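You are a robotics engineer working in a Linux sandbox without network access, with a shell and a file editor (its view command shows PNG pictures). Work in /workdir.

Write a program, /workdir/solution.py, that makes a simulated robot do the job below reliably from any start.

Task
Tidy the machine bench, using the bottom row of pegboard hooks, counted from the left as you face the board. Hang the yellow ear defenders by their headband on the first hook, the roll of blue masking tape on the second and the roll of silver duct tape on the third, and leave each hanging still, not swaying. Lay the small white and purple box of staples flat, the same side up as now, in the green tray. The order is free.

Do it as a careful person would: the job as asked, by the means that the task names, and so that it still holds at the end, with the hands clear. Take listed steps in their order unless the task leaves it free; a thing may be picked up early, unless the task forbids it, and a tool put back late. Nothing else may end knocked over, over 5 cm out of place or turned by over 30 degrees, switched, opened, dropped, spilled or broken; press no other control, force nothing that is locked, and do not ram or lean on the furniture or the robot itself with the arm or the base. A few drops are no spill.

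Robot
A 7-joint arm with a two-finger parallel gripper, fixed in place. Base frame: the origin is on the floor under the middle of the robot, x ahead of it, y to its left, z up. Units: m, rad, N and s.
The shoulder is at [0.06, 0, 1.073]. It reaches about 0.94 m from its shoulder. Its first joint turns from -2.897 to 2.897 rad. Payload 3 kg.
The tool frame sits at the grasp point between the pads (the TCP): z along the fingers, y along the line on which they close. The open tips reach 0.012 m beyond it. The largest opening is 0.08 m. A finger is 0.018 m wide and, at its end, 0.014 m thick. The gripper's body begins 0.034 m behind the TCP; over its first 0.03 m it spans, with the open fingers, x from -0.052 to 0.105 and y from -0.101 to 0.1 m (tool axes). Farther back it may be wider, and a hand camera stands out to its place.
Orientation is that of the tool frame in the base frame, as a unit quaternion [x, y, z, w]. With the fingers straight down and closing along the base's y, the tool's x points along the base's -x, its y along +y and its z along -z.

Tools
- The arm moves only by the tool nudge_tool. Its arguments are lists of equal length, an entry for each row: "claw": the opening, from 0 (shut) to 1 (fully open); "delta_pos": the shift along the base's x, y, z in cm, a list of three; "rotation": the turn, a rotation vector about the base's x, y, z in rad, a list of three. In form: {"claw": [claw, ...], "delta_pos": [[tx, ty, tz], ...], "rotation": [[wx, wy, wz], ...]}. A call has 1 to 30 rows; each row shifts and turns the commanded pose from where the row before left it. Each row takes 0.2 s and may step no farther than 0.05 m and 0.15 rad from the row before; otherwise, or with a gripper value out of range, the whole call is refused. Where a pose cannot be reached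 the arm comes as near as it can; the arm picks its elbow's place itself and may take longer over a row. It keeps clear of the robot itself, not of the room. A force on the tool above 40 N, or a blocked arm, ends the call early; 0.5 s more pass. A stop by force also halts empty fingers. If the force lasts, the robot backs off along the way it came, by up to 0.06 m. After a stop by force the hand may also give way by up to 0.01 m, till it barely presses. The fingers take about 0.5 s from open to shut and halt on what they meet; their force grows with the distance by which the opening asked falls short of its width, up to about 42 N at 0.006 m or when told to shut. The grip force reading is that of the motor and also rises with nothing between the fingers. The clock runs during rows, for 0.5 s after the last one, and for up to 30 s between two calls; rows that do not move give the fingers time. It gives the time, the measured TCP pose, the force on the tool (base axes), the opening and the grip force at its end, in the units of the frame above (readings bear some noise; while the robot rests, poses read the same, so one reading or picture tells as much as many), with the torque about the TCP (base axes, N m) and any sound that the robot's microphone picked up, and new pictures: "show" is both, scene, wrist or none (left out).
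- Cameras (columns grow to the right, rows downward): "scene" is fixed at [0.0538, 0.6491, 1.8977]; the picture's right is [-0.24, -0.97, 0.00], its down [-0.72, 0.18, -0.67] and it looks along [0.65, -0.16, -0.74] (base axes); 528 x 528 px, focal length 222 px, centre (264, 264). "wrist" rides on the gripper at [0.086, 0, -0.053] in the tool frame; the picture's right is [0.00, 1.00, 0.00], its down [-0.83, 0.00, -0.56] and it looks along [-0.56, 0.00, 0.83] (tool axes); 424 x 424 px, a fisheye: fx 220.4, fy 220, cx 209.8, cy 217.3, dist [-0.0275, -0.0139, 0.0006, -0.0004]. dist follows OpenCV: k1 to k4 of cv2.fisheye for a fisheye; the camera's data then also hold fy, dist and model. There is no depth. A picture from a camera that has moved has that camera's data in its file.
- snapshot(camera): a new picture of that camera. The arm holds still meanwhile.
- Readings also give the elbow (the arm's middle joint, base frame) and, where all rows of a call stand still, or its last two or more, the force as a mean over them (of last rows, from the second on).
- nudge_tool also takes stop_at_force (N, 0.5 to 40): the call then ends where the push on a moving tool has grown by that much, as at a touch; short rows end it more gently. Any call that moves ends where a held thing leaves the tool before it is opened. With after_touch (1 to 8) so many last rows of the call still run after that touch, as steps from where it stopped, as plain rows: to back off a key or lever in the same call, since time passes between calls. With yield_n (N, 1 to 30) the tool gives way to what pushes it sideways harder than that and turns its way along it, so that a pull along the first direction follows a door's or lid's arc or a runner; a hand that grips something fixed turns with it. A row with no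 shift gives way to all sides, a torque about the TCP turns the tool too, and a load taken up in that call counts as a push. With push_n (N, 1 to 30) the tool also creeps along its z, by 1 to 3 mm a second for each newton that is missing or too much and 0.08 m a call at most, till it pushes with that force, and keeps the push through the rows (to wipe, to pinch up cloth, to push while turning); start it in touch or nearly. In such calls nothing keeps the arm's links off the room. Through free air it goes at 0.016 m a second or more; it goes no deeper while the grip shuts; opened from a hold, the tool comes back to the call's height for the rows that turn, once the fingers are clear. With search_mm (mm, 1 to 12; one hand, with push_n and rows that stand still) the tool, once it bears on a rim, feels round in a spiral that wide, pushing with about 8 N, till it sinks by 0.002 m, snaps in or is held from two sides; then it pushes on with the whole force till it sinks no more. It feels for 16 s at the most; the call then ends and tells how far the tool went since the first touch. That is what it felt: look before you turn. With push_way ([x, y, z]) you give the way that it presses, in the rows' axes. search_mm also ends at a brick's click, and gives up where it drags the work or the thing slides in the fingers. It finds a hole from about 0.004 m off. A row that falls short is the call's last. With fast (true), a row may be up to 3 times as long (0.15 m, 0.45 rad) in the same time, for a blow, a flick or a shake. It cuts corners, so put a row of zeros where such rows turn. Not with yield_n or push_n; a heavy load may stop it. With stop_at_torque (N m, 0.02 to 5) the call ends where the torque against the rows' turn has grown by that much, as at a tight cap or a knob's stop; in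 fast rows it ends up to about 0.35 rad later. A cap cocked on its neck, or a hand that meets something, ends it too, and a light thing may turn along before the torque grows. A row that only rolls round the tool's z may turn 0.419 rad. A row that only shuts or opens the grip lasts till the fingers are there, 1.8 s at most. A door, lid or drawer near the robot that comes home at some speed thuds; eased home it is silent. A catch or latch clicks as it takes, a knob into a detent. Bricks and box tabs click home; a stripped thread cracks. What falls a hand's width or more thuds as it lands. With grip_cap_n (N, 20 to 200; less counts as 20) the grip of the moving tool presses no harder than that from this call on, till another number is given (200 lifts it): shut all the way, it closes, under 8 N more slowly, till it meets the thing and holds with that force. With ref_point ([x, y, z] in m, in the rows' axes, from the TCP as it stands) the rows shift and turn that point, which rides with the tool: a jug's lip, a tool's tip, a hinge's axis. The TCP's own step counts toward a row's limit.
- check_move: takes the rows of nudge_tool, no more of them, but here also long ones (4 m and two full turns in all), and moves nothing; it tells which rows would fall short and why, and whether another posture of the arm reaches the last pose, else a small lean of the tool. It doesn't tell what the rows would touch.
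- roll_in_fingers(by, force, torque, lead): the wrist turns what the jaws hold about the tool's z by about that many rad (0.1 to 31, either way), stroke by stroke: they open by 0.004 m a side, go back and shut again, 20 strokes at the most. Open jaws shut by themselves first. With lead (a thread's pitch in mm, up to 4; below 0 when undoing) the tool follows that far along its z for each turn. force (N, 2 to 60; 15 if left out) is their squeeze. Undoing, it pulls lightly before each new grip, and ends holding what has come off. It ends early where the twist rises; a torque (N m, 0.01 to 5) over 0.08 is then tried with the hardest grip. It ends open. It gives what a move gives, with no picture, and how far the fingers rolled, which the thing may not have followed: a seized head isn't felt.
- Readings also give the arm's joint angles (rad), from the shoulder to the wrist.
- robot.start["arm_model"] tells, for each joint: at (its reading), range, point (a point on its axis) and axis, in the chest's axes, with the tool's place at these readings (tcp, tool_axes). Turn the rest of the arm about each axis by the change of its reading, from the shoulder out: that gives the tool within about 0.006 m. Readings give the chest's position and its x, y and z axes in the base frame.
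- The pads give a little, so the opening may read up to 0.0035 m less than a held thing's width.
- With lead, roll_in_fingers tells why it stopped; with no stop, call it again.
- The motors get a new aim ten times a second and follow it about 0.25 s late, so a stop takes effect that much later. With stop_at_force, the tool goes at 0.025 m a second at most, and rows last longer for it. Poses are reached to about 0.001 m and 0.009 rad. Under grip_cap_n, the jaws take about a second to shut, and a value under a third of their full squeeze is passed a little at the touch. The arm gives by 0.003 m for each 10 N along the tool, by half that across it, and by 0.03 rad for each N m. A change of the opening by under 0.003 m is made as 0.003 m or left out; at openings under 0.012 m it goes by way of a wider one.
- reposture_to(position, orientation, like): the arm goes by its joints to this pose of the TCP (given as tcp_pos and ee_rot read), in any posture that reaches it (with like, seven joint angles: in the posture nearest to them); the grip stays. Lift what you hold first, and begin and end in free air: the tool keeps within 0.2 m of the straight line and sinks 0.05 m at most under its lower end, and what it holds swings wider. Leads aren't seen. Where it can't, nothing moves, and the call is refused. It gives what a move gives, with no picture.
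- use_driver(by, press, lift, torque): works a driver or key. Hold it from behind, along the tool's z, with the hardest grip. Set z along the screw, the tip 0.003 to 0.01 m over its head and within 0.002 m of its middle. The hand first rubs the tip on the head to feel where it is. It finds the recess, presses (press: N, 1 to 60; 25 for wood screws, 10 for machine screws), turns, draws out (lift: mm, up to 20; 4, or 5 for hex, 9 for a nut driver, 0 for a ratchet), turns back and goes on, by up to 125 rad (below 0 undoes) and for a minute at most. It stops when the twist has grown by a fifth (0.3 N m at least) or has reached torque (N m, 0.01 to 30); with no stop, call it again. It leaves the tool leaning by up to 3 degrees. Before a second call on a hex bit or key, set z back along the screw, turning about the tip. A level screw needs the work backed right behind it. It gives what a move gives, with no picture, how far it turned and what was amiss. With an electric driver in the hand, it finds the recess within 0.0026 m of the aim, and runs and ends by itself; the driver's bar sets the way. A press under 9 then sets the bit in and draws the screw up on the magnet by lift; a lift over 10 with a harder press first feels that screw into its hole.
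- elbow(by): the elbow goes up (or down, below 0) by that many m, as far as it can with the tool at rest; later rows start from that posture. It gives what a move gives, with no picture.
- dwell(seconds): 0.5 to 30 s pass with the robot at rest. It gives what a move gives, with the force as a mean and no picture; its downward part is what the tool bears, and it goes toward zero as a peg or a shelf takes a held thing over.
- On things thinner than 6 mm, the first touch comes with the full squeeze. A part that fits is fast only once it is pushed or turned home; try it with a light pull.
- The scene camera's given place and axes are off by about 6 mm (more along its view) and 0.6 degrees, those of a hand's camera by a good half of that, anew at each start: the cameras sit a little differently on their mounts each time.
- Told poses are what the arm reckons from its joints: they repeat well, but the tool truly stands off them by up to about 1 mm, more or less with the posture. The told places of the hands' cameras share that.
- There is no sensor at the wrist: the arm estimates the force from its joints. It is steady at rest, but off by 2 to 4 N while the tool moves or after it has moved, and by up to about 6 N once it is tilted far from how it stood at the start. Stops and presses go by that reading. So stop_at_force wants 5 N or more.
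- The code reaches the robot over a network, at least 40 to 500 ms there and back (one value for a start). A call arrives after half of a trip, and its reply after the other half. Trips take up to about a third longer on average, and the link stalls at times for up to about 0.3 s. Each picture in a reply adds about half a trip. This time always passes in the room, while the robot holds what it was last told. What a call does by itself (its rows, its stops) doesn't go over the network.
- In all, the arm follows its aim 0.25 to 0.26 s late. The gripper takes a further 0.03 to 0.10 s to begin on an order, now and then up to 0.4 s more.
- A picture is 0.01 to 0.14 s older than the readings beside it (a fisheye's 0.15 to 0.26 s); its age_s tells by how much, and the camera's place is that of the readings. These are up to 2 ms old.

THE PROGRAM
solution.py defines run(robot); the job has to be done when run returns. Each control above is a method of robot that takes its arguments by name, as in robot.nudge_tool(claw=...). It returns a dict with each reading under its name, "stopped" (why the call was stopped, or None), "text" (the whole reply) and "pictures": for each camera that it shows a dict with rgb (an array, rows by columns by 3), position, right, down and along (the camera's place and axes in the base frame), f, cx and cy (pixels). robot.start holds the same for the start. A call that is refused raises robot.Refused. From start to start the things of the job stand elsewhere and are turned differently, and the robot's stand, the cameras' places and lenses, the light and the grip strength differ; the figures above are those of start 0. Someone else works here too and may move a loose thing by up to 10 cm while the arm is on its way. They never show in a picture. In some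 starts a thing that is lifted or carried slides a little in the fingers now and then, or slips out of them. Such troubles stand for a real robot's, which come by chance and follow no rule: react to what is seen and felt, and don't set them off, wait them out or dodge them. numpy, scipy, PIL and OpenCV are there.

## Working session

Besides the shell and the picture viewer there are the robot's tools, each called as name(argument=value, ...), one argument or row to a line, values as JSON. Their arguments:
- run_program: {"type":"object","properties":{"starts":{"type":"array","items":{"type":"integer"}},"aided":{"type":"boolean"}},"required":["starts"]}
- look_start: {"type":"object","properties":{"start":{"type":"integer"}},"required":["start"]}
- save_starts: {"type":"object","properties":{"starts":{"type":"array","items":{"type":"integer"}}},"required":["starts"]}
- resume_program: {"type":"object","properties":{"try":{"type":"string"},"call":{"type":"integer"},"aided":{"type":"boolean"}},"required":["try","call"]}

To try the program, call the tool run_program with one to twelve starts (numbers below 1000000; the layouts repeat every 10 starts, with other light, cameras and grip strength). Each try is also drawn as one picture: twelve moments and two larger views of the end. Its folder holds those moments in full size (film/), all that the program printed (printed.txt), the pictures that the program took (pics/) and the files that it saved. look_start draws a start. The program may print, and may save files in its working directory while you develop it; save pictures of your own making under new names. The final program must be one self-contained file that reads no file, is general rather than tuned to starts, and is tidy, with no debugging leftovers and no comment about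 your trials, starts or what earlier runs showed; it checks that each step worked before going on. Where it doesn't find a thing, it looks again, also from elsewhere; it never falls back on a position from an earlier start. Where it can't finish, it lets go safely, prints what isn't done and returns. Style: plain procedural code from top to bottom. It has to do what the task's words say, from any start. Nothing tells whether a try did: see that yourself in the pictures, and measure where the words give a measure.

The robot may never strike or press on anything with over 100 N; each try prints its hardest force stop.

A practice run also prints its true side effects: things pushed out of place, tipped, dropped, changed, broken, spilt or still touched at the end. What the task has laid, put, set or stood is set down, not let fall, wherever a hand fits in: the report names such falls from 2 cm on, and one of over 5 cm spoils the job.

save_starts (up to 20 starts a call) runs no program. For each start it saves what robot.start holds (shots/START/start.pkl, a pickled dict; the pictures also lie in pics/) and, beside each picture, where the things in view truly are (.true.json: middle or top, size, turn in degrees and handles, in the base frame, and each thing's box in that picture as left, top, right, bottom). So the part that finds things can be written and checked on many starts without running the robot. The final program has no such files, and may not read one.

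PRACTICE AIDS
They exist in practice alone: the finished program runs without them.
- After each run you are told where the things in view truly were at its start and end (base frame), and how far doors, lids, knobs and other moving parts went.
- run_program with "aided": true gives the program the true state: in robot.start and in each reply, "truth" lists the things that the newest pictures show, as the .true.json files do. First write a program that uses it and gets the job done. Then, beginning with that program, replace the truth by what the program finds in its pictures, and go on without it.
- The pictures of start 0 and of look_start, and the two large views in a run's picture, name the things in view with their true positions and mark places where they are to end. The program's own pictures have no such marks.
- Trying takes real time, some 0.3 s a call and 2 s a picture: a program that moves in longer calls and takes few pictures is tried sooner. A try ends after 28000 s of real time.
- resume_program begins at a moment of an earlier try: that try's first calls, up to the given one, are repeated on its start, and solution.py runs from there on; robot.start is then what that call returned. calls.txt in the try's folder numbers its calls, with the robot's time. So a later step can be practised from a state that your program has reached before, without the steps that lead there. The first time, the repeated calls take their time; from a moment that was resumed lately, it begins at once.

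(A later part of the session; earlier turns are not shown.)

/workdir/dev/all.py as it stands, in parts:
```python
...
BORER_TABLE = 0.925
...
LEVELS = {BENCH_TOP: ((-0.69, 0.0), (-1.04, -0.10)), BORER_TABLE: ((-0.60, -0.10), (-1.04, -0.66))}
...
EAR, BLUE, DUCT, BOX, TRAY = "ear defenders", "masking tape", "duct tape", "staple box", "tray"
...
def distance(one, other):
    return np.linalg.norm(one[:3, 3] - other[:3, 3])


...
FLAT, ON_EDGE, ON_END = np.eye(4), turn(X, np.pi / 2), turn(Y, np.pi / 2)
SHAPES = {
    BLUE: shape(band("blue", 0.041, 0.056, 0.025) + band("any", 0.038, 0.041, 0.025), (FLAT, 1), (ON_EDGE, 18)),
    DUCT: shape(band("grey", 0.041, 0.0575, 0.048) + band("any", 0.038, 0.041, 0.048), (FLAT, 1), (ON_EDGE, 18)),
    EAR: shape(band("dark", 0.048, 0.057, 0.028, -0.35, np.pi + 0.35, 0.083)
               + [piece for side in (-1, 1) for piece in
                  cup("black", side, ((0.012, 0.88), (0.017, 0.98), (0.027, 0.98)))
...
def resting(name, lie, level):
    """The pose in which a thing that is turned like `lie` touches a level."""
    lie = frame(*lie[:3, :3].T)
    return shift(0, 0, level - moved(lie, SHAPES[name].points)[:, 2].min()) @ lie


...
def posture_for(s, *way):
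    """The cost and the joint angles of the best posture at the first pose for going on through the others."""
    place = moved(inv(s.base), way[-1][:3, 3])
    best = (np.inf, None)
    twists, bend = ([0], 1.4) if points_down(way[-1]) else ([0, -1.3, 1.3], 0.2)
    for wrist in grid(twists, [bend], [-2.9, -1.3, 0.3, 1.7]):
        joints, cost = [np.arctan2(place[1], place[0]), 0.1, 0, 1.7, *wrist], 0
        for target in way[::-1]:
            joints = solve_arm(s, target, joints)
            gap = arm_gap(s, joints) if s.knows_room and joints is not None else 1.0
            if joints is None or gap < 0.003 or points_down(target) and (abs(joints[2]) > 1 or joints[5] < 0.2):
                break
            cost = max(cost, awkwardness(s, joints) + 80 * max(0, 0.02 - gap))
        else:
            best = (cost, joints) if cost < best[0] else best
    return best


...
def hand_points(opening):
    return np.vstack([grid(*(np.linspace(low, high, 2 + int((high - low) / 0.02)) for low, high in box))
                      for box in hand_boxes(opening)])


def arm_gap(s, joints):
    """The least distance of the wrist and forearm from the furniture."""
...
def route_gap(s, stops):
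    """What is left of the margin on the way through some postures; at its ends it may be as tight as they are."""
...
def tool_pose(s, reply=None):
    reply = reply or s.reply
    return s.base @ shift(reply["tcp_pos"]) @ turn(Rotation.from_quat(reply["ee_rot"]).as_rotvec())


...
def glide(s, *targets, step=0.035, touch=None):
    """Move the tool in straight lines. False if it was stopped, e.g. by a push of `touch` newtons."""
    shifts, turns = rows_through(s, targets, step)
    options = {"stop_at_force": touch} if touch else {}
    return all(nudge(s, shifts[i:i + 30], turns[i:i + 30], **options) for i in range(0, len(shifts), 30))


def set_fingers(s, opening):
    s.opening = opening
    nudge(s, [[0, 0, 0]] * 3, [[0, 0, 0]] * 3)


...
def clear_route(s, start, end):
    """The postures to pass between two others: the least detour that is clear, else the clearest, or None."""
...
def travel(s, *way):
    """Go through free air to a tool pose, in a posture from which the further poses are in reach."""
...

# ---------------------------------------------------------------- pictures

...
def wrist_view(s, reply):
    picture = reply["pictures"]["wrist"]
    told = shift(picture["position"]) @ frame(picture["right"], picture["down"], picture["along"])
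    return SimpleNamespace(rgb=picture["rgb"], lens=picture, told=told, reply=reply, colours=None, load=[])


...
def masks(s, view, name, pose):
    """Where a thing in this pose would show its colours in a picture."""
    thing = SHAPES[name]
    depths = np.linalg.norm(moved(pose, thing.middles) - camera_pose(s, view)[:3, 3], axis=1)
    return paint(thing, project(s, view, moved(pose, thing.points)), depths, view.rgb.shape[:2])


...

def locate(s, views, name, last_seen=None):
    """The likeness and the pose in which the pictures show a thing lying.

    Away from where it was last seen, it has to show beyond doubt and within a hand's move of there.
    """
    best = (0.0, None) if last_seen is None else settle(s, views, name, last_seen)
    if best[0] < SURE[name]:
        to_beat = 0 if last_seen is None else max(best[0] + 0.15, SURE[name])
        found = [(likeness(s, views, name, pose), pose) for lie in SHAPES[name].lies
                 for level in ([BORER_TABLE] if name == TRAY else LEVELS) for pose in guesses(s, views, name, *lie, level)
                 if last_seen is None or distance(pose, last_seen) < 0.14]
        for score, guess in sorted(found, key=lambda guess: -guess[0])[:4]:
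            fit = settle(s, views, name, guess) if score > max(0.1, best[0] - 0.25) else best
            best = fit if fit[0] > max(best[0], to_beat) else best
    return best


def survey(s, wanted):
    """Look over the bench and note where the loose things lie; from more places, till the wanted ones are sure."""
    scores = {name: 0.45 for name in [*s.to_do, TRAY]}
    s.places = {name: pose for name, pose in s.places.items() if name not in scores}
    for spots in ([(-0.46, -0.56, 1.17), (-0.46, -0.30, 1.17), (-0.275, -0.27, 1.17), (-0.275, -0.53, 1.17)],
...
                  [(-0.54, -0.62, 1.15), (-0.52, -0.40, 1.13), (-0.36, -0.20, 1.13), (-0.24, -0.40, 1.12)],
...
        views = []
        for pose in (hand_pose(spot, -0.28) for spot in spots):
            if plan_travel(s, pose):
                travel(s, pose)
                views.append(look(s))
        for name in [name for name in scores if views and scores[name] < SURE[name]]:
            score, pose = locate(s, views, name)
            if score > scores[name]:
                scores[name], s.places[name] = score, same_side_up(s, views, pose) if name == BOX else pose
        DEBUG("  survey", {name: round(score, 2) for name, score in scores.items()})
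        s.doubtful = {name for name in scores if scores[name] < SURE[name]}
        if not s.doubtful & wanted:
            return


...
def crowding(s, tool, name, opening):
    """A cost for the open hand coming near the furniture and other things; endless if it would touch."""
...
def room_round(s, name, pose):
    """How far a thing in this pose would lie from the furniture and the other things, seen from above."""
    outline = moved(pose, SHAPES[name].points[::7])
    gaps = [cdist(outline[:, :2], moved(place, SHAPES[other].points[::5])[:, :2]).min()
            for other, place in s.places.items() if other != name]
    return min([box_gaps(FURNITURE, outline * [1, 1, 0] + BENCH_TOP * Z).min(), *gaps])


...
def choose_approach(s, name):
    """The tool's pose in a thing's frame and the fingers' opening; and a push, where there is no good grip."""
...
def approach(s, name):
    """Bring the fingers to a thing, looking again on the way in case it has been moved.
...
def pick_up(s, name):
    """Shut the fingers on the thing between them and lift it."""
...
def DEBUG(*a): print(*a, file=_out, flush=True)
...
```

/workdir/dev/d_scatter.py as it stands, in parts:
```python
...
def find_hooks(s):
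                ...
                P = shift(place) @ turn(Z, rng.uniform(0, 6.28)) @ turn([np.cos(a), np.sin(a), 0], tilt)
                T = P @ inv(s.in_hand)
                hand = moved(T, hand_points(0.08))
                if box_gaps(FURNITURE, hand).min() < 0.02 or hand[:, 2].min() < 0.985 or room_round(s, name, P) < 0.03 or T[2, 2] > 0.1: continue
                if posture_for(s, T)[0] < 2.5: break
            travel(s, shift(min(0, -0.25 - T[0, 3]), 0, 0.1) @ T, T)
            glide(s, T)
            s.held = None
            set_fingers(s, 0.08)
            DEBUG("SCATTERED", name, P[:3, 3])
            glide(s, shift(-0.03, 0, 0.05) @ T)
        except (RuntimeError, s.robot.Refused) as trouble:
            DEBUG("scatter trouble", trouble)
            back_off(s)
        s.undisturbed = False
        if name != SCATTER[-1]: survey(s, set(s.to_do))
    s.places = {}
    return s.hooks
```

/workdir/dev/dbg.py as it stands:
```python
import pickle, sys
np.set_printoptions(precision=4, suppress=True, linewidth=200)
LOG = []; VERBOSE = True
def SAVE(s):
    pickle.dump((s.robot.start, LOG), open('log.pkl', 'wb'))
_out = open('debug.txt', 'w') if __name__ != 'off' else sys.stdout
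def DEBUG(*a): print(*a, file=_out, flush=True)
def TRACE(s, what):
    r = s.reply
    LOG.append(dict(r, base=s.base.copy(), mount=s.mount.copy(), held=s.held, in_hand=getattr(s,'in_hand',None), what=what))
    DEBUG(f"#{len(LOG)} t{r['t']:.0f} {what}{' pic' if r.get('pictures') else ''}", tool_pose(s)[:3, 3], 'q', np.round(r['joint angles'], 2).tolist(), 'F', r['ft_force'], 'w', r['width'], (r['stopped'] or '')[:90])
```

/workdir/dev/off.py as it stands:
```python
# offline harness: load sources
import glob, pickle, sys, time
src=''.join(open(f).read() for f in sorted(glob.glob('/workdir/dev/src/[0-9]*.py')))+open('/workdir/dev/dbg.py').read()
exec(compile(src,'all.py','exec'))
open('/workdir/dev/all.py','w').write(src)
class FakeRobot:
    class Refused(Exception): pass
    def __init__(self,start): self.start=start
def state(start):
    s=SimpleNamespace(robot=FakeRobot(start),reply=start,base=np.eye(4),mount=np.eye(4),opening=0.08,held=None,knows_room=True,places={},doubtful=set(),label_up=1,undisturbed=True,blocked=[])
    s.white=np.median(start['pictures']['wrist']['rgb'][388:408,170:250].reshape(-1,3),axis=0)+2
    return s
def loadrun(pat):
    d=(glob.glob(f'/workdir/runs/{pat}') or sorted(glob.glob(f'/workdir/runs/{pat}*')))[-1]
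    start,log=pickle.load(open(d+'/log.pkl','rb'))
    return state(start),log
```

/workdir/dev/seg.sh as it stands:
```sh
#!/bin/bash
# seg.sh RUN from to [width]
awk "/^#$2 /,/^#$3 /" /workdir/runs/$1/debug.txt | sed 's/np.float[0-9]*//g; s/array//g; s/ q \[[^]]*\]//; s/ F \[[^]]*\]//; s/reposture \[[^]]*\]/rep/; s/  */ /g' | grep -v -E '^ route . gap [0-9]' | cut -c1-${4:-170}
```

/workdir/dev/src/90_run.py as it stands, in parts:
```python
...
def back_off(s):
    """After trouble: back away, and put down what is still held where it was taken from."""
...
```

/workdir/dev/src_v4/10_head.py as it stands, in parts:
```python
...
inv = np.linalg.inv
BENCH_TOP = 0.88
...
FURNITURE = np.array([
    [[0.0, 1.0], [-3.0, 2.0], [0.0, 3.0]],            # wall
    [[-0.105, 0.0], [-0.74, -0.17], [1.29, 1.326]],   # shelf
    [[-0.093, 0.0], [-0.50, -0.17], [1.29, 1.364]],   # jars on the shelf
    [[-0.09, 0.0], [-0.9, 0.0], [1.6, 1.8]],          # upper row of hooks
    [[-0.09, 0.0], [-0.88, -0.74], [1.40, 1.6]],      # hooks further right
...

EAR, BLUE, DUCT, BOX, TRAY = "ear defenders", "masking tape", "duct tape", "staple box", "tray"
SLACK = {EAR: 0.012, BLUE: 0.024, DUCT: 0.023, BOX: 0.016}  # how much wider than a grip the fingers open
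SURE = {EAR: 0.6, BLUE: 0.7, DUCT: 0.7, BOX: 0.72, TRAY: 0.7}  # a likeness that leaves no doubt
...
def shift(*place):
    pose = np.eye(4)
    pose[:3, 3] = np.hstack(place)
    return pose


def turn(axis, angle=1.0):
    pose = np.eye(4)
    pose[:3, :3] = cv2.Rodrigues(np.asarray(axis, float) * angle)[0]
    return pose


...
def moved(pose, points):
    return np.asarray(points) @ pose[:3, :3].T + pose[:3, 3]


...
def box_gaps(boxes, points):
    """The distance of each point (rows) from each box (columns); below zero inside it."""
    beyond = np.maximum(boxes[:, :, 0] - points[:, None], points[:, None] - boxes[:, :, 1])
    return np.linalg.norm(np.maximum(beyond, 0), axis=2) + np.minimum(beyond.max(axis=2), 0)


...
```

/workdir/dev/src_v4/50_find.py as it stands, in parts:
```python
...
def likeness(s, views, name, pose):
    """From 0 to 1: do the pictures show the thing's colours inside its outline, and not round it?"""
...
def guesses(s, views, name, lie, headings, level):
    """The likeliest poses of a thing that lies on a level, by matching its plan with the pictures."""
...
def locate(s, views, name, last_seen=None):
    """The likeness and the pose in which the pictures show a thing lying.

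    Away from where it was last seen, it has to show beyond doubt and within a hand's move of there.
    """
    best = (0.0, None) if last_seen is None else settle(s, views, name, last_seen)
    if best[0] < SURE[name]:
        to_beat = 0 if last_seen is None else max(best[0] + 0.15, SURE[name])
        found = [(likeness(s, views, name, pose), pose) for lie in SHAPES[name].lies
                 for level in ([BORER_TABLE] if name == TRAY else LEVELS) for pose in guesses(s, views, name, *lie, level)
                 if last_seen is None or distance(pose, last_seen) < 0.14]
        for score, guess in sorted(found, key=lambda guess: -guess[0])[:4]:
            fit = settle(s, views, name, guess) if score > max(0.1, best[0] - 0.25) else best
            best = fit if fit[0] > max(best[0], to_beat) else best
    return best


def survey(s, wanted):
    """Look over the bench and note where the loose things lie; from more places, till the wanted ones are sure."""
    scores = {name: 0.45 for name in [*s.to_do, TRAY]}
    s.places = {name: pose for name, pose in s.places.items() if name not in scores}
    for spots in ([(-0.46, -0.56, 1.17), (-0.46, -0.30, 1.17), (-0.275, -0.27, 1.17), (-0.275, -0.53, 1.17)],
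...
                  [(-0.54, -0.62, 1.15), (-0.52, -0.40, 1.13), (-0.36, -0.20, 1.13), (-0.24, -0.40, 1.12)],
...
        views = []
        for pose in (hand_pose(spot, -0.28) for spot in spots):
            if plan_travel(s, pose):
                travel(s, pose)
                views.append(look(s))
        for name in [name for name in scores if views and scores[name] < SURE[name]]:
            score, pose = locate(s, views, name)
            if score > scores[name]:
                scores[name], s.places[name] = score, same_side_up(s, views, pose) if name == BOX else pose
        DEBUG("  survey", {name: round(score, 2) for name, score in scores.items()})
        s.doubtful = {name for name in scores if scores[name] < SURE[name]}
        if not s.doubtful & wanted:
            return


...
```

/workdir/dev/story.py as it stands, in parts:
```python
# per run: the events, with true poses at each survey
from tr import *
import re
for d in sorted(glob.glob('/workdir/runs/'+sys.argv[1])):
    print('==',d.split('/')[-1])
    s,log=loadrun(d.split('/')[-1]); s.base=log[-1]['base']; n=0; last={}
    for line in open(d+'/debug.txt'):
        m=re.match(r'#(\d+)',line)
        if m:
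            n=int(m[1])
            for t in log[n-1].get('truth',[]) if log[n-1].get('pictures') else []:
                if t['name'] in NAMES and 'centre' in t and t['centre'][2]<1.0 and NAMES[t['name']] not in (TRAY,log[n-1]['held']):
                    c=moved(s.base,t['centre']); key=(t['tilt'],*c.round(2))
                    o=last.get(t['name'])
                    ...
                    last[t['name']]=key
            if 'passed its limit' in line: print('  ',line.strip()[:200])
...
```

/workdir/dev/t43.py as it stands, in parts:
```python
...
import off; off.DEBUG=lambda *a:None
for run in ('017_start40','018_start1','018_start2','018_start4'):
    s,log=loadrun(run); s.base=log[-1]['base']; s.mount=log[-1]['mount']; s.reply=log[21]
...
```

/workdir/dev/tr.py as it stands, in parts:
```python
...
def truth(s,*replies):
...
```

```bash
cd /workdir/dev; cat > t47.py <<'E'
# tray search on both levels; lay_ready planning for rolls and ear
from tr import *
import off; off.DEBUG=lambda *a:None
import inspect
src=open('all.py').read()
a=src.index('def locate('); b=src.index('def survey(')
exec(src[a:b].replace('([BORER_TABLE] if name == TRAY else LEVELS)','LEVELS').replace('def locate','def locate2'),off.__dict__)
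for k in range(10):
    s,log=loadrun(f'021_start6{k}'); s.base=log[-1]['base']; s.mount=log[-1]['mount']
    L=[l for l in log[14:26] if l.get('pictures') and abs(tool_pose(s,l)[2,3]-1.17)<0.01][:4]; V=[wrist_view(s,l) for l in L]
    t0=time.time(); a=locate(s,V,TRAY); t1=time.time(); b=off.locate2(s,V,TRAY)
    print(k,len(V),round(a[0],2),a[1][:3,3],round(t1-t0,1),round(b[0],2),b[1][:3,3],round(time.time()-t1,1))
E
python t47.py
```

```text
0 4 0.95 [-0.4865 -0.8165  0.96  ] 0.5 0.95 [-0.4865 -0.8165  0.96  ] 0.3
1 4 0.95 [-0.4867 -0.817   0.96  ] 0.6 0.95 [-0.4867 -0.817   0.96  ] 0.3
2 4 0.95 [-0.4867 -0.8166  0.96  ] 0.6 0.95 [-0.4867 -0.8166  0.96  ] 0.5
3 4 0.94 [-0.4867 -0.8177  0.96  ] 0.7 0.94 [-0.4867 -0.8177  0.96  ] 0.5
4 4 0.95 [-0.4836 -0.8169  0.96  ] 0.6 0.95 [-0.4836 -0.8169  0.96  ] 0.4
5 4 0.96 [-0.4871 -0.8162  0.96  ] 0.6 0.96 [-0.4871 -0.8162  0.96  ] 0.3
6 4 0.95 [-0.4852 -0.8159  0.96  ] 0.5 0.95 [-0.4852 -0.8159  0.96  ] 0.3
7 4 0.95 [-0.4864 -0.8162  0.96  ] 0.5 0.95 [-0.4864 -0.8162  0.96  ] 0.3
8 4 0.95 [-0.4869 -0.8165  0.96  ] 0.4 0.95 [-0.4869 -0.8165  0.96  ] 0.3
9 4 0.96 [-0.4865 -0.8169  0.96  ] 0.5 0.96 [-0.4865 -0.8169  0.96  ] 0.4
```

```bash
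cd /workdir/dev; python - <<'E'
def sub(f,a,b):
    t=open(f).read(); assert t.count(a)==1,(f,a,t.count(a)); open(f,'w').write(t.replace(a,b))
sub('src/50_find.py','''        found = [(likeness(s, views, name, pose), pose) for lie in SHAPES[name].lies
                 for level in ([BORER_TABLE] if name == TRAY else LEVELS) for pose in guesses(s, views, name, *lie, level)
                 if last_seen is None or distance(pose, last_seen) < 0.14]
''','''        found = [(likeness(s, views, name, pose), pose) for lie, level in product(SHAPES[name].lies, LEVELS)
                 for pose in guesses(s, views, name, *lie, level)
                 if last_seen is None or distance(pose, last_seen) < 0.14]
''')
E
./build.sh; python story.py '017_start25' | cut -c1-150 | head -20; sed -n 48,62p ../runs/017_start25/calls.txt | cut -c1-150; ./seg.sh 017_start25 48 60 | grep '^#'
```

```text
== 017_start25
   32 TROUBLE the ear defenders slipped out of the fingers
   #33 t90 nudge [-0.1688 -0.4917  1.03  ] q [0.17, 0.64, 0.77, 1.41, -0.52, 1.46, -3.5] F [-0.9, -0.5, -1.7] w 0.0 stopped in row 4: the force on the
    true 35 ear defenders [-0.119 -0.501  0.921] tilt 0
   51 TROUBLE the ear defenders slipped out of the fingers
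    true 54 ear defenders [-0.075 -0.57   0.943] tilt 90
   60 survey {'ear defenders': (0.49), 'duct tape': (0.87), 'masking tape': (0.83), 'staple box': (0.94), 'tray': (0.95)}
   67 survey {'ear defenders': (0.49), 'duct tape': (0.87), 'masking tape': (0.83), 'staple box': (0.94), 'tray': (0.95)}
   75 TROUBLE there is no room for the hand
   84 survey {'ear defenders': (0.48), 'duct tape': (0.87), 'masking tape': (0.84), 'staple box': (0.94), 'tray': (0.95)}
   91 survey {'ear defenders': (0.48), 'duct tape': (0.87), 'masking tape': (0.84), 'staple box': (0.94), 'tray': (0.95)}
   107 TROUBLE the duct tape slipped out of the fingers
   116 survey {'ear defenders': (0.48), 'duct tape': (0.87), 'masking tape': (0.83), 'staple box': (0.94), 'tray': (0.95)}
   123 survey {'ear defenders': (0.48), 'duct tape': (0.87), 'masking tape': (0.83), 'staple box': (0.94), 'tray': (0.95)}
   131 survey {'ear defenders': (0.52), 'duct tape': (0.87), 'masking tape': (0.83), 'staple box': (0.94), 'tray': (0.95)}
   136 survey {'ear defenders': (0.52), 'duct tape': (0.87), 'masking tape': (0.83), 'staple box': (0.94), 'tray': (0.95)}
   157 DONE duct tape
   178 DONE masking tape
    true 198 staple box [-0.498 -0.795  0.94 ] tilt 0
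   198 DONE staple box
48 138.6 s nudge_tool
49 142.4 s nudge_tool
50 144.1 s nudge_tool
51 146.6 s nudge_tool
52 148.9 s nudge_tool
53 154.6 s reposture_to
54 155.7 s nudge_tool
55 158.0 s reposture_to
56 159.2 s nudge_tool
57 161.8 s reposture_to
58 162.9 s nudge_tool
59 165.0 s reposture_to
60 166.1 s nudge_tool
61 176.2 s reposture_to
62 177.3 s nudge_tool
#48 t139 nudge pic [-0.151 -0.4779 0.9874] w 0.0619 
#49 t142 nudge [-0.1583 -0.4822 0.9336] w 0.0617 
#50 t144 nudge [-0.1583 -0.4826 0.9333] w 0.0507 
#51 t147 nudge [-0.1857 -0.4789 1.0367] w 0.0 stopped in row 9: the held thing left the tool; the commanded pose is now the measured one
#52 t149 nudge [-0.2203 -0.4718 1.0858] w 0.0 
#53 t155 rep [-0.4601 -0.5596 1.1701] w 0.0 
#54 t156 nudge pic [-0.4601 -0.5597 1.17 ] w 0.0 
#55 t158 rep [-0.4601 -0.2995 1.1698] w 0.0 
#56 t159 nudge pic [-0.4601 -0.3002 1.1698] w 0.0 
#57 t162 rep [-0.2752 -0.2698 1.1702] w 0.0 
#58 t163 nudge pic [-0.2754 -0.2699 1.1701] w 0.0 
#59 t165 rep [-0.2753 -0.5307 1.1698] w 0.0 
#60 t166 nudge pic [-0.2753 -0.5298 1.1697] w 0.0 
```

resume_program(
  try="017_start25",
  call=54,
  aided=true,
)

```text
start 25: the program ran to its end; ended at 656 s after 181 calls; force stops 0; side effects: none; picture: runs/023_start25/film.png
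truly, at the start (base frame, m): ear defenders middle [0.613, 0.433, 0.921], turned -12.0 degrees; bottom left pegboard hook top [0.36, 0.81, 1.503], turned -45.0 degrees; masking tape middle [0.205, 0.288, 0.892], turned -9.0 degrees; bottom second pegboard hook top [0.551, 0.642, 1.502], turned -45.0 degrees; duct tape middle [0.371, 0.199, 0.904], turned 39.0 degrees; bottom third pegboard hook top [0.701, 0.468, 1.503], turned -45.0 degrees; staple box middle [0.375, 0.445, 0.892], turned -37.0 degrees; offcuts tray inside top [0.573, -0.021, 0.928], turned 135.0 degrees; borer switch middle [0.704, -0.032, 1.236], turned to -24.0 degrees (shut -24.0, open 24.0); borer feed lever middle [0.756, -0.097, 1.324], turned to -0.0 degrees (shut 0.0, open 60.0); borer quill middle [0.746, 0.011, 1.114], slid to -0.0 (shut 0.0, open 0.05); borer spindle middle [0.746, 0.011, 1.018], turned to 0.0 degrees (shut 0.0, open 360.0); offcuts tray middle [0.573, -0.021, 0.96], turned 135.0 degrees
truly, at the end (base frame, m): ear defenders middle [0.35, 0.802, 1.419], turned -45.0 degrees; bottom left pegboard hook top [0.36, 0.81, 1.503], turned -45.0 degrees; masking tape middle [0.551, 0.642, 1.464], turned -126.0 degrees; bottom second pegboard hook top [0.551, 0.642, 1.502], turned -45.0 degrees; duct tape middle [0.701, 0.468, 1.465], turned 135.0 degrees; bottom third pegboard hook top [0.701, 0.468, 1.503], turned -45.0 degrees; staple box middle [0.552, -0.017, 0.94], turned 62.0 degrees; offcuts tray inside top [0.573, -0.021, 0.928], turned 135.0 degrees; putty jar middle [0.509, 0.649, 1.335], turned -51.0 degrees; putty jar middle [0.566, 0.592, 1.335], turned -49.0 degrees; putty jar middle [0.449, 0.708, 1.335], turned -46.0 degrees; putty jar middle [0.624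, 0.535, 1.335], turned -44.0 degrees; masking tape middle [0.647, 0.558, 1.669], turned 124.0 degrees; masking tape middle [0.379, 0.829, 1.668], turned 125.0 degrees
truly, parts that move: borer switch turns from -24 (shut) to 24 (open) degrees: -24 at the start, -24 to -24 on the way, -24 at the end; borer feed lever turns from 0 (shut) to 60 (open) degrees: -0 at the start, -0 to -0 on the way, -0 at the end; borer quill slides from 0 (shut) to 50 (open) mm: -0 at the start, -0 to -0 on the way, -0 at the end; borer spindle turns from 0 (shut) to 360 (open) degrees: 0 at the start, 0 to 0 on the way, 0 at the end; nailer contact tip slides from 0 (shut) to 6 (open) mm: -0 at the start, -0 to -0 on the way, -0 at the end; nailer trigger slides from 0 (shut) to 8 (open) mm: -0 at the start, -0 to -0 on the way, -0 at the end
Trouble: the masking tape slipped out of the fingers.
Trouble: the masking tape slipped out of the fingers.
All is done.
```

```bash
cd /workdir/dev; python story.py '023_start25' | cut -c1-190; ./seg.sh 023_start25 24 66 | grep -v -E '^ settle.* 0\.[0-3][0-9]?$' | head -90
```

```text
== 023_start25
   23 cheapest 15.27 ('tool x', ([-0.9394,  0.    , -0.3429]), 'z', ([ 0.3429,  0.    , -0.9394]), 'at', ([-0.0916, -0.5295,  0.96  ]), (0, ([-0.11,  0.  ,  0.  ])))
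    true 34 ear defenders [-0.187 -0.529  0.921] tilt 0
   66 DONE ear defenders
   88 DONE duct tape
   96 TROUBLE the masking tape slipped out of the fingers
   119 TROUBLE the masking tape slipped out of the fingers
    true 122 masking tape [-0.556 -0.298  0.892] tilt 180
   154 DONE masking tape
    true 174 staple box [-0.498 -0.796  0.94 ] tilt 0
   175 DONE staple box
#24 t240 rep [-0.2851 -0.5204 1.1389] w 0.0801 
#25 t242 rep [-0.2201 -0.5303 1.1104] w 0.0801 
#26 t244 nudge [-0.2202 -0.5298 1.1099] w 0.0 
#27 t245 nudge pic [-0.2202 -0.5298 1.11 ] w 0.0 
 settle ear defenders [-0.1434 -0.5295 0.9215] z [ 0.19 -0.05 0.98] -1.83 0.67
#28 t253 nudge [-0.1077 -0.5301 1.0114] w 0.0 
#29 t254 nudge pic [-0.1078 -0.5301 1.0114] w 0.0 
 settle ear defenders [-0.1441 -0.5284 0.9215] z [ 0.19 -0.05 0.98] -1.81 0.65
#30 t258 nudge [-0.0899 -0.5291 0.96 ] w 0.0 
#31 t263 nudge [-0.2007 -0.5283 0.9602] w 0.0 
#32 t266 nudge [-0.2195 -0.529 1.1105] w 0.0 
#33 t269 rep [-0.4602 -0.5605 1.1702] w 0.0 
#34 t270 nudge pic [-0.46 -0.5604 1.17 ] w 0.0 
#35 t272 rep [-0.4603 -0.2998 1.1703] w 0.0 
#36 t273 nudge pic [-0.4601 -0.3002 1.17 ] w 0.0 
#37 t276 rep [-0.2748 -0.2703 1.1696] w 0.0 
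#38 t277 nudge pic [-0.275 -0.2703 1.1697] w 0.0 
#39 t279 rep [-0.3022 -0.4008 1.1696] w 0.0 
#40 t281 rep [-0.2757 -0.5284 1.1709] w 0.0 
#41 t283 nudge pic [-0.275 -0.5298 1.1705] w 0.0 
 settle ear defenders [-0.2265 -0.5515 0.9215] z [0.17 0.1 0.98] -1.06 0.74
 settle duct tape [-0.4747 -0.515 0.904 ] z [0. 0. 1.] 0.0 0.83
 settle masking tape [-0.5274 -0.3335 0.8925] z [0. 0. 1.] 0.0 0.84
 settle staple box [-0.2972 -0.3436 0.8925] z [0. 0. 1.] 1.72 0.94
 label 3.28
 settle tray [-0.4856 -0.817 0.96 ] z [0. 0. 1.] 0.0 0.94
 survey {'ear defenders': (0.74), 'duct tape': (0.83), 'masking tape': (0.84), 'staple box': (0.94), 'tray': (0.94)}
 cheapest 2.29 ('tool x', ([ 0.8548, 0.4794, -0.1987]), 'z', ([-0.1733, -0.0972, -0.9801]), 'at', ([-0.2252, -0.5072, 0.9332]), (0.062, None))
#42 t293 rep [-0.3122 -0.5213 1.1706] w 0.0 
#43 t298 rep [-0.2249 -0.5069 1.0833] w 0.0 
#44 t301 nudge [-0.225 -0.507 1.0834] w 0.0621 
#45 t302 nudge pic [-0.225 -0.507 1.0834] w 0.0621 
 settle ear defenders [-0.2257 -0.5507 0.9215] z [0.17 0.1 0.98] -1.07 0.71
#46 t307 nudge [-0.2149 -0.5008 0.9872] w 0.0621 
#47 t308 nudge pic [-0.2149 -0.5009 0.9875] w 0.0621 
 settle ear defenders [-0.2257 -0.5507 0.9215] z [0.17 0.1 0.98] -1.07 0.74
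#48 t312 nudge [-0.2236 -0.5067 0.9362] w 0.0621 stopped in row 3: the force on the tool changed by as much as was asked; the commanded pos
#49 t314 nudge [-0.2233 -0.5067 0.9364] w 0.0505 
#50 t317 nudge [-0.2233 -0.5068 1.0859] w 0.0503 
#51 t321 nudge [-0.3274 -0.4753 1.295 ] w 0.0503 
 route 3 gap -0.001
#52 t325 rep [-0.3712 -0.4757 1.2946] w 0.0479 
reposture refused [0.88, -0.34, 0.15, 1.93, -0.7, 1.12, -2.6] it found no way there; nothing moved
#53 t328 nudge [-0.2962 -0.4015 1.1789] w 0.0479 
#54 t331 rep [-0.3024 -0.39 1.36 ] w 0.0471 
#55 t334 rep [-0.3117 -0.2235 1.4254] w 0.0471 
#56 t336 rep [-0.1794 -0.0321 1.4262] w 0.0471 
#57 t337 nudge pic [-0.1793 -0.0325 1.426 ] w 0.0471 
 in hand ear defenders [0.43 0.69] shift [0.0015 0. 0.0157] turn [-0. 0.1562 0. ]
#58 t339 nudge [-0.1905 -0.0326 1.4302] w 0.0471 
#59 t345 nudge [-0.0851 -0.0377 1.4069] w 0.0471 
#60 t347 nudge [-0.0848 -0.0385 1.3963] w 0.0471 stopped in row 6: the force on the tool changed by as much as was asked; the commanded pos
 seated [-0.0004 -0.0009 0.0006]
#61 t349 nudge [-0.0847 -0.0376 1.3965] w 0.061 
#62 t351 nudge [-0.1339 -0.0382 1.404 ] w 0.061 
#63 t353 nudge [-0.22 -0.0382 1.404 ] w 0.061 
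#64 t354 nudge pic [-0.2196 -0.0381 1.4037] w 0.061 
 hanging ear defenders 0.57 [-0.001 0. 0.001] [ 0.0017 0.0999 -0.1 ]
#65 t355 nudge pic [-0.2196 -0.0381 1.4038] w 0.061 
 hanging ear defenders 0.6 [-0.001 0. 0.001] [ 0.0017 0.0999 -0.1 ]
#66 t357 nudge pic [-0.2196 -0.0381 1.4038] w 0.061 
```

```bash
cd /workdir/dev; cat > t48.py <<'E'
from tr import *
import off
s,log=loadrun('017_start25'); s.base=log[-1]['base']; s.mount=log[-1]['mount']
s.hooks={EAR:np.array([0,-0.075,1.503]),BLUE:np.array([0,-0.329,1.503]),DUCT:np.array([0,-0.5576,1.503])}
V=[wrist_view(s,l) for l in log[53:60] if l.get('pictures')]
s.reply=log[59]; s.places=truth(s,*log[53:60]); s.places.pop(EAR,None)
sc,P=locate(s,V,EAR); print(sc,P)
s.places[EAR]=P
g,o,p=choose_approach(s,EAR); T=s.places[EAR]@g; print(T,p)
import cv2
ims=[]
for v in V[-1:]+V[:1]:
    im=v.rgb.copy()
    for c,m in masks(s,v,EAR,P).items():
        cs,_=cv2.findContours(m,cv2.RETR_LIST,cv2.CHAIN_APPROX_NONE); cv2.drawContours(im,cs,-1,(255,0,255) if c=='yellow' else (0,255,255),1)
    ims.append(cv2.resize(im,None,fx=1.6,fy=1.6))
cv2.imwrite('z.png',np.hstack(ims)[...,::-1])
E
python t48.py | cut -c1-200
```

```text
  settle ear defenders [-0.1125 -0.6005  0.94  ] z [-0.11  0.99  0.  ] 1.68 0.49
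0.49006152 [[-0.     -0.9936 -0.1127 -0.1125]
 [ 0.     -0.1127  0.9936 -0.6005]
 [-1.      0.      0.      0.94  ]
 [ 0.      0.      0.      1.    ]]
  cheapest 14 None
  cheapest 17.99 ('tool x', array([-0.6642,  0.7071, -0.2425]), 'z', array([ 0.3429,  0.    , -0.9394]), 'at', array([-0.0918, -0.6504,  1.    ]), (0, array([-0.0421,  0.1016,  0.    ])))
[[-0.6642  0.6642  0.3429 -0.0918]
 [ 0.7071  0.7071 -0.     -0.6504]
 [-0.2425  0.2425 -0.9394  1.    ]
 [ 0.      0.      0.      1.    ]] [-0.0421  0.1016  0.    ]
```

View /workdir/dev/z.png

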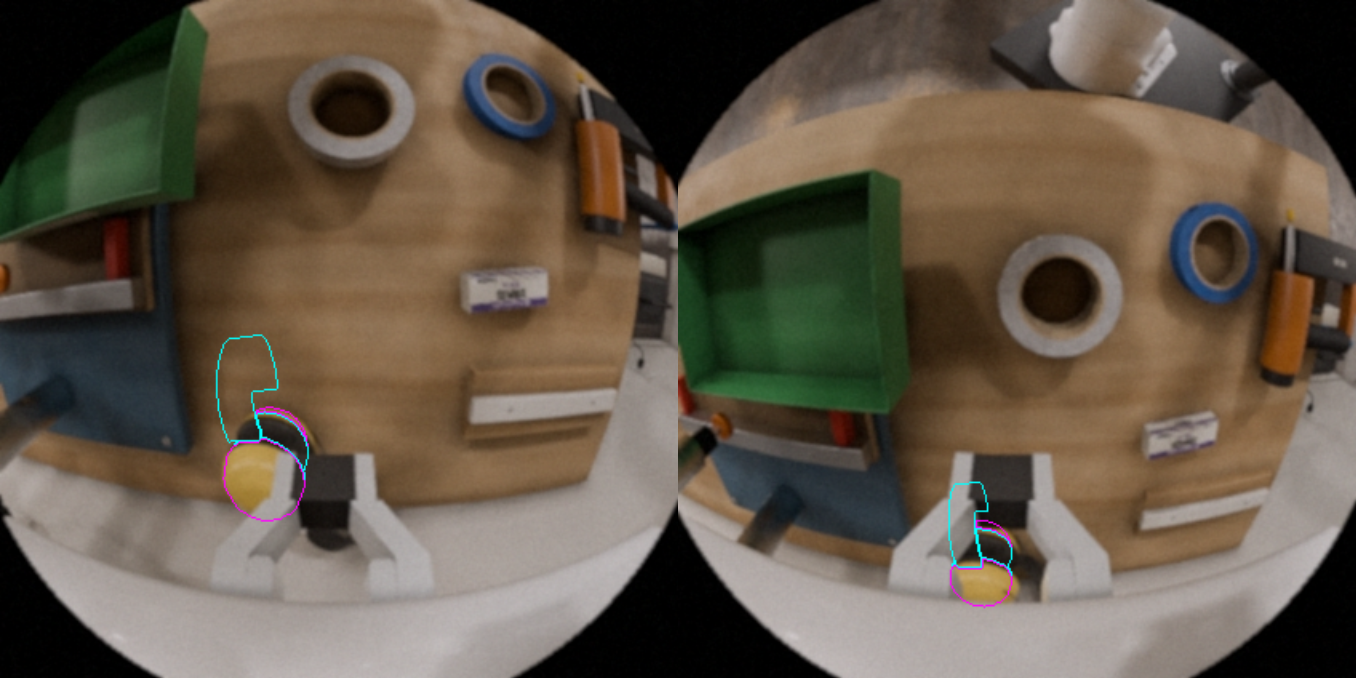

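```bash
cd /workdir/dev; python - <<'E'
def sub(f,a,b):
    t=open(f).read(); assert t.count(a)==1,(f,a,t.count(a)); open(f,'w').write(t.replace(a,b))
sub('src/50_find.py','''    for spots in ([(-0.46, -0.56, 1.17), (-0.46, -0.30, 1.17), (-0.275, -0.27, 1.17), (-0.275, -0.53, 1.17)],
                  [(-0.40, -0.66, 1.18), (-0.52, -0.72, 1.15), (-0.56, -0.80, 1.15)],
                  [(-0.54, -0.62, 1.15), (-0.52, -0.40, 1.13), (-0.36, -0.20, 1.13), (-0.24, -0.40, 1.12)],
                  [(-0.25, -0.50, 1.13), (-0.24, -0.64, 1.15)]):
        views = []
        for pose in (hand_pose(spot, -0.28) for spot in spots):
''','''    set_fingers(s, 0.08)
    for pitch, spots in VIEWPOINTS:
        views = []
        for pose in (hand_pose(spot, pitch) for spot in spots):
''')
sub('src/10_head.py','''
EAR, BLUE, DUCT''','''# The hand's pitch and places for looking at the whole bench, the wall's foot, the borer, and the bench from nearer.
VIEWPOINTS = [(-0.28, [(-0.46, -0.56, 1.17), (-0.46, -0.30, 1.17), (-0.275, -0.27, 1.17), (-0.275, -0.53, 1.17)]),
              (0.15, [(-0.26, -0.30, 1.13), (-0.24, -0.47, 1.13), (-0.24, -0.63, 1.15)]),
              (-0.28, [(-0.40, -0.66, 1.18), (-0.52, -0.72, 1.15), (-0.56, -0.80, 1.15)]),
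              (-0.28, [(-0.54, -0.62, 1.15), (-0.52, -0.40, 1.13), (-0.36, -0.20, 1.13), (-0.25, -0.45, 1.12)])]

EAR, BLUE, DUCT''')
E
cat > t40.py <<'E'
# survey routes for the four stands
from tr import *
import off; off.DEBUG=lambda *a:None
for run in ('017_start40','018_start1','018_start2','018_start4'):
    s,log=loadrun(run); s.base=log[-1]['base']; s.mount=log[-1]['mount']; q=np.array(log[14]['joint angles']); out=[]
    for pitch,spots in VIEWPOINTS+VIEWPOINTS[:1]:
      out.append('|')
      for spot in spots:
        c,e=posture_for(s,hand_pose(spot,pitch))
        if e is None: out.append('X'); continue
        r=clear_route(s,q,e)
        out.append('NOWAY' if r is None else f'{c:.1f}/{len(r)}/{route_gap(s,[q,*r,e]):.3f}/{arm_gap(s,e):.2f}'.replace('0.','.'))
        q=e
    print(run,' '.join(out))
E
python t40.py
cat > d_end_tail.py <<'E'

_find_hooks = find_hooks
def find_hooks(s):
    """dev: stand the ear defenders on one cup first"""
    s.hooks = _find_hooks(s)
    rng = np.random.default_rng(int(s.robot.start['pictures']['wrist']['rgb'].sum()))
    survey(s, set(s.to_do))
    try:
        approach(s, EAR)
        pick_up(s, EAR)
        for _ in range(3000):
            P = shift(rng.uniform(-0.2, -0.08), rng.uniform(-0.6, -0.45), 0.006) @ turn(Z, rng.uniform(0, 6.28)) @ resting(EAR, ON_END if rng.random() < 0.5 else inv(ON_END), BENCH_TOP)
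            T = P @ inv(s.in_hand)
            hand = moved(T, hand_points(0.07))
            if T[2, 3] < P[2, 3] or box_gaps(FURNITURE, hand).min() < 0.02 or room_round(s, EAR, P) < 0.01 or crowding(s, shift(0, 0, 0.002) @ T, EAR, 0.07) > 10: continue
            if posture_for(s, shift(-0.05, 0, 0.15) @ T, T)[0] < 4: break
        else:
            raise RuntimeError("no pose")
        travel(s, shift(-0.05, 0, 0.15) @ T, T)
        glide(s, T, step=0.01)
        s.held = None
        set_fingers(s, 0.062)
        DEBUG("SCATTERED", EAR, P[:3, 3])
        glide(s, T @ shift(0, 0, -0.06), shift(0, 0, 0.17) @ T @ shift(0, 0, -0.06), step=0.01)
    except (RuntimeError, s.robot.Refused) as trouble:
        DEBUG("scatter trouble", trouble)
        back_off(s)
    s.places = {}
    return s.hooks
E
cat src/90_run.py d_end_tail.py > d_end.py; ./build.sh d_end.py
```

```text
017_start40 | .0/0/.026/.23 .0/0/.110/.25 .0/0/.005/.07 .0/1/.005/.07 | .0/1/.005/.13 .0/0/.024/.11 .0/0/.017/.11 | .1/0/.021/.13 .1/1/.007/.09 .1/0/.003/.07 | .1/0/.005/.19 .0/0/.071/.28 .1/0/.071/.14 .0/0/.005/.03 | .0/0/.005/.23 .0/0/.110/.25 .0/0/.005/.07 .0/1/.005/.07
018_start1 | .0/0/.021/.23 .0/0/.111/.25 .0/0/.005/.07 .0/1/.005/.07 | .0/1/.005/.13 .0/0/.024/.11 .0/0/.017/.11 | .1/0/.021/.13 .1/1/.007/.09 .1/0/.003/.07 | .1/0/.005/.19 .0/0/.071/.28 .0/0/.071/.14 .0/0/.005/.03 | .0/0/.005/.23 .0/0/.111/.25 .0/0/.005/.07 .0/1/.005/.07
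018_start2 | .0/0/.110/.23 .0/0/.111/.25 .0/0/.005/.07 .0/1/.005/.07 | .0/1/.005/.13 .0/0/.024/.11 .0/0/.018/.11 | .1/0/.021/.13 .0/1/.006/.09 .1/0/.003/.07 | .1/0/.005/.19 .0/0/.071/.28 .1/0/.071/.14 .0/0/.005/.03 | .0/0/.005/.23 .0/0/.111/.25 .0/0/.005/.07 .0/1/.005/.07
018_start4 | .0/0/.111/.23 .0/0/.111/.25 .0/0/.005/.07 .0/1/.005/.07 | .0/1/.005/.13 .0/0/.024/.11 .0/0/.018/.11 | .0/0/.021/.13 .1/1/.006/.09 .1/0/.003/.07 | .0/0/.005/.19 .0/0/.071/.28 .0/0/.071/.14 .0/0/.005/.03 | .0/0/.005/.23 .0/0/.111/.25 .0/0/.005/.07 .0/1/.005/.07
```

run_program(
  starts=[80,83,84,86],
  aided=true,
)

```text
start 80: the program ran to its end; ended at 520 s after 207 calls; force stops 0; side effects: none; picture: runs/024_start80/film.png
truly, at the start (base frame, m): ear defenders middle [0.629, 0.322, 0.921], turned 141.0 degrees; bottom left pegboard hook top [0.36, 0.81, 1.503], turned -45.0 degrees; masking tape middle [0.383, 0.39, 0.892], turned 108.0 degrees; bottom second pegboard hook top [0.551, 0.642, 1.502], turned -45.0 degrees; duct tape middle [0.351, 0.17, 0.904], turned 33.0 degrees; bottom third pegboard hook top [0.701, 0.468, 1.503], turned -45.0 degrees; staple box middle [0.499, 0.197, 0.892], turned 133.0 degrees; offcuts tray inside top [0.573, -0.021, 0.928], turned 135.0 degrees; borer feed lever middle [0.756, -0.097, 1.324], turned to -0.0 degrees (shut 0.0, open 60.0); borer quill middle [0.746, 0.011, 1.114], slid to -0.0 (shut 0.0, open 0.05); borer spindle middle [0.746, 0.011, 1.018], turned to 0.0 degrees (shut 0.0, open 360.0); offcuts tray middle [0.573, -0.021, 0.96], turned 135.0 degrees; masking tape middle [0.899, 0.307, 1.465], turned 124.0 degrees
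truly, at the end (base frame, m): ear defenders middle [0.354, 0.801, 1.419], turned -37.0 degrees; bottom left pegboard hook top [0.36, 0.81, 1.503], turned -45.0 degrees; masking tape middle [0.551, 0.642, 1.465], turned -46.0 degrees; bottom second pegboard hook top [0.551, 0.642, 1.502], turned -45.0 degrees; duct tape middle [0.701, 0.469, 1.466], turned 132.0 degrees; bottom third pegboard hook top [0.701, 0.468, 1.503], turned -45.0 degrees; staple box middle [0.579, 0.009, 0.94], turned -118.0 degrees; offcuts tray inside top [0.573, -0.021, 0.928], turned 135.0 degrees; putty jar middle [0.509, 0.649, 1.335], turned -51.0 degrees; putty jar middle [0.566, 0.592, 1.335], turned -49.0 degrees; putty jar middle [0.449, 0.708, 1.335], turned -46.0 degrees; putty jar middle [0.624, 0.535, 1.335], turned -44.0 degrees; masking tape middle [0.647, 0.558, 1.669], turned 124.0 degrees; masking tape middle [0.379, 0.829, 1.668], turned 125.0 degrees
truly, parts that move: borer feed lever turns from 0 (shut) to 60 (open) degrees: -0 at the start, -0 to -0 on the way, -0 at the end; borer quill slides from 0 (shut) to 50 (open) mm: -0 at the start, -0 to -0 on the way, -0 at the end; borer spindle turns from 0 (shut) to 360 (open) degrees: 0 at the start, 0 to 0 on the way, 0 at the end; borer switch turns from -24 (shut) to 24 (open) degrees: -24 at the start, -24 to -24 on the way, -24 at the end; nailer contact tip slides from 0 (shut) to 6 (open) mm: -0 at the start, -0 to -0 on the way, -0 at the end; nailer trigger slides from 0 (shut) to 8 (open) mm: -0 at the start, -0 to -0 on the way, -0 at the end
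All is done.

start 83: the program ran to its end; ended at 549 s after 208 calls; force stops 0; side effects: none; picture: runs/024_start83/film.png
truly, at the start (base frame, m): ear defenders middle [0.59, 0.27, 0.921], turned -116.0 degrees; bottom left pegboard hook top [0.36, 0.81, 1.503], turned -45.0 degrees; masking tape middle [0.231, 0.293, 0.892], turned 16.0 degrees; bottom second pegboard hook top [0.551, 0.642, 1.502], turned -45.0 degrees; duct tape middle [0.353, 0.162, 0.904], turned -144.0 degrees; bottom third pegboard hook top [0.701, 0.468, 1.503], turned -45.0 degrees; staple box middle [0.359, 0.452, 0.892], turned -90.0 degrees; offcuts tray inside top [0.573, -0.021, 0.928], turned 135.0 degrees; borer switch middle [0.704, -0.032, 1.236], turned to -24.0 degrees (shut -24.0, open 24.0); borer feed lever middle [0.756, -0.097, 1.324], turned to -0.0 degrees (shut 0.0, open 60.0); borer quill middle [0.746, 0.011, 1.114], slid to -0.0 (shut 0.0, open 0.05); borer spindle middle [0.746, 0.011, 1.018], turned to 0.0 degrees (shut 0.0, open 360.0); offcuts tray middle [0.573, -0.021, 0.96], turned 135.0 degrees
truly, at the end (base frame, m): ear defenders middle [0.369, 0.812, 1.418], turned 136.0 degrees; bottom left pegboard hook top [0.36, 0.81, 1.503], turned -45.0 degrees; masking tape middle [0.552, 0.644, 1.463], turned 135.0 degrees; bottom second pegboard hook top [0.551, 0.642, 1.502], turned -45.0 degrees; duct tape middle [0.701, 0.469, 1.466], turned -48.0 degrees; bottom third pegboard hook top [0.701, 0.468, 1.503], turned -45.0 degrees; staple box middle [0.544, -0.025, 0.94], turned 62.0 degrees; offcuts tray inside top [0.573, -0.021, 0.928], turned 135.0 degrees; putty jar middle [0.509, 0.649, 1.335], turned -51.0 degrees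; putty jar middle [0.566, 0.592, 1.335], turned -49.0 degrees; putty jar middle [0.449, 0.708, 1.335], turned -46.0 degrees; putty jar middle [0.624, 0.535, 1.335], turned -44.0 degrees; masking tape middle [0.647, 0.558, 1.669], turned 124.0 degrees; masking tape middle [0.379, 0.829, 1.668], turned 125.0 degrees
truly, parts that move: borer switch turns from -24 (shut) to 24 (open) degrees: -24 at the start, -24 to -24 on the way, -24 at the end; borer feed lever turns from 0 (shut) to 60 (open) degrees: -0 at the start, -0 to -0 on the way, -0 at the end; borer quill slides from 0 (shut) to 50 (open) mm: -0 at the start, -0 to -0 on the way, -0 at the end; borer spindle turns from 0 (shut) to 360 (open) degrees: 0 at the start, 0 to 0 on the way, 0 at the end; nailer contact tip slides from 0 (shut) to 6 (open) mm: -0 at the start, -0 to -0 on the way, -0 at the end; nailer trigger slides from 0 (shut) to 8 (open) mm: -0 at the start, -0 to -0 on the way, -0 at the end
Trouble: the masking tape slipped out of the fingers.
Trouble: the staple box slipped out of the fingers.
All is done.

start 84: the program ran to its end; ended at 414 s after 190 calls; force stops 0; side effects: none; picture: runs/024_start84/film.png
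truly, at the start (base frame, m): ear defenders middle [0.661, -0.095, 0.921], turned 82.0 degrees; bottom left pegboard hook top [0.827, 0.418, 1.503], turned -90.0 degrees; masking tape middle [0.331, 0.151, 0.892], turned 11.0 degrees; bottom second pegboard hook top [0.843, 0.164, 1.502], turned -90.0 degrees; duct tape middle [0.414, -0.065, 0.904], turned 55.0 degrees; bottom third pegboard hook top [0.827, -0.064, 1.503], turned -90.0 degrees; staple box middle [0.8, 0.073, 0.892], turned 170.0 degrees; offcuts tray inside top [0.39, -0.32, 0.928], turned 90.0 degrees; putty jar middle [0.819, 0.037, 1.335], turned -89.0 degrees; putty jar middle [0.819, 0.118, 1.335], turned -94.0 degrees; putty jar middle [0.818, 0.199, 1.335], turned -96.0 degrees
truly, at the end (base frame, m): ear defenders middle [0.818, 0.423, 1.418], turned -88.0 degrees; bottom left pegboard hook top [0.827, 0.418, 1.503], turned -90.0 degrees; masking tape middle [0.844, 0.164, 1.465], turned 91.0 degrees; bottom second pegboard hook top [0.843, 0.164, 1.502], turned -90.0 degrees; duct tape middle [0.828, -0.065, 1.466], turned 89.0 degrees; bottom third pegboard hook top [0.827, -0.064, 1.503], turned -90.0 degrees; staple box middle [0.413, -0.302, 0.94], turned -180.0 degrees; offcuts tray inside top [0.386, -0.319, 0.928], turned 90.0 degrees; putty jar middle [0.818, 0.199, 1.335], turned -96.0 degrees; putty jar middle [0.819, 0.118, 1.335], turned -94.0 degrees; putty jar middle [0.818, 0.284, 1.335], turned -91.0 degrees; putty jar middle [0.819, 0.037, 1.335], turned -89.0 degrees; masking tape middle [0.853, 0.037, 1.669], turned 79.0 degrees; masking tape middle [0.854, 0.418, 1.668], turned 80.0 degrees
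truly, parts that move: borer switch turns from -24 (shut) to 24 (open) degrees: -24 at the start, -24 to -24 on the way, -24 at the end; borer quill slides from 0 (shut) to 50 (open) mm: -0 at the start, -0 to -0 on the way, -0 at the end; borer spindle turns from 0 (shut) to 360 (open) degrees: 0 at the start, 0 to 0 on the way, 0 at the end; nailer contact tip slides from 0 (shut) to 6 (open) mm: -0 at the start, -0 to -0 on the way, -0 at the end; nailer trigger slides from 0 (shut) to 8 (open) mm: -0 at the start, -0 to -0 on the way, -0 at the end; borer feed lever turns from 0 (shut) to 60 (open) degrees: -0 at the start, -0 to -0 on the way, -0 at the end
Trouble: the ear defenders slipped out of the fingers.
Trouble: the duct tape slipped out of the fingers.
All is done.

start 86: the program ran to its end; ended at 388 s after 171 calls; force stops 0; side effects: none; picture: runs/024_start86/film.png
truly, at the start (base frame, m): ear defenders middle [0.595, 0.44, 0.921], turned 6.0 degrees; bottom left pegboard hook top [0.36, 0.81, 1.503], turned -45.0 degrees; masking tape middle [0.175, 0.248, 0.892], turned -103.0 degrees; bottom second pegboard hook top [0.551, 0.642, 1.502], turned -45.0 degrees; duct tape middle [0.355, 0.186, 0.904], turned 45.0 degrees; bottom third pegboard hook top [0.701, 0.468, 1.503], turned -45.0 degrees; staple box middle [0.447, 0.264, 0.892], turned -31.0 degrees; offcuts tray inside top [0.573, -0.021, 0.928], turned 135.0 degrees; borer quill middle [0.746, 0.011, 1.114], slid to -0.0 (shut 0.0, open 0.05); borer feed lever middle [0.756, -0.097, 1.324], turned to -0.0 degrees (shut 0.0, open 60.0); borer spindle middle [0.746, 0.011, 1.018], turned to 0.0 degrees (shut 0.0, open 360.0); offcuts tray middle [0.573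, -0.021, 0.96], turned 135.0 degrees; masking tape middle [0.899, 0.307, 1.465], turned 124.0 degrees; putty jar middle [0.624, 0.535, 1.335], turned -44.0 degrees
truly, at the end (base frame, m): ear defenders middle [0.355, 0.804, 1.419], turned -36.0 degrees; bottom left pegboard hook top [0.36, 0.81, 1.503], turned -45.0 degrees; masking tape middle [0.552, 0.643, 1.464], turned -43.0 degrees; bottom second pegboard hook top [0.551, 0.642, 1.502], turned -45.0 degrees; duct tape middle [0.702, 0.469, 1.465], turned 130.0 degrees; bottom third pegboard hook top [0.701, 0.468, 1.503], turned -45.0 degrees; staple box middle [0.569, 0.0, 0.94], turned 62.0 degrees; offcuts tray inside top [0.573, -0.021, 0.928], turned 135.0 degrees; putty jar middle [0.509, 0.649, 1.335], turned -51.0 degrees; putty jar middle [0.566, 0.592, 1.335], turned -49.0 degrees; putty jar middle [0.449, 0.708, 1.335], turned -46.0 degrees; putty jar middle [0.624, 0.535, 1.335], turned -44.0 degrees; masking tape middle [0.647, 0.558, 1.669], turned 124.0 degrees; masking tape middle [0.379, 0.829, 1.668], turned 125.0 degrees
truly, parts that move: borer quill slides from 0 (shut) to 50 (open) mm: -0 at the start, -0 to -0 on the way, -0 at the end; borer feed lever turns from 0 (shut) to 60 (open) degrees: -0 at the start, -0 to -0 on the way, -0 at the end; borer spindle turns from 0 (shut) to 360 (open) degrees: 0 at the start, 0 to 0 on the way, 0 at the end; borer switch turns from -24 (shut) to 24 (open) degrees: -24 at the start, -24 to -24 on the way, -24 at the end; nailer contact tip slides from 0 (shut) to 6 (open) mm: -0 at the start, -0 to -0 on the way, -0 at the end; nailer trigger slides from 0 (shut) to 8 (open) mm: -0 at the start, -0 to -0 on the way, -0 at the end
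Trouble: the staple box slipped out of the fingers.
All is done.
```

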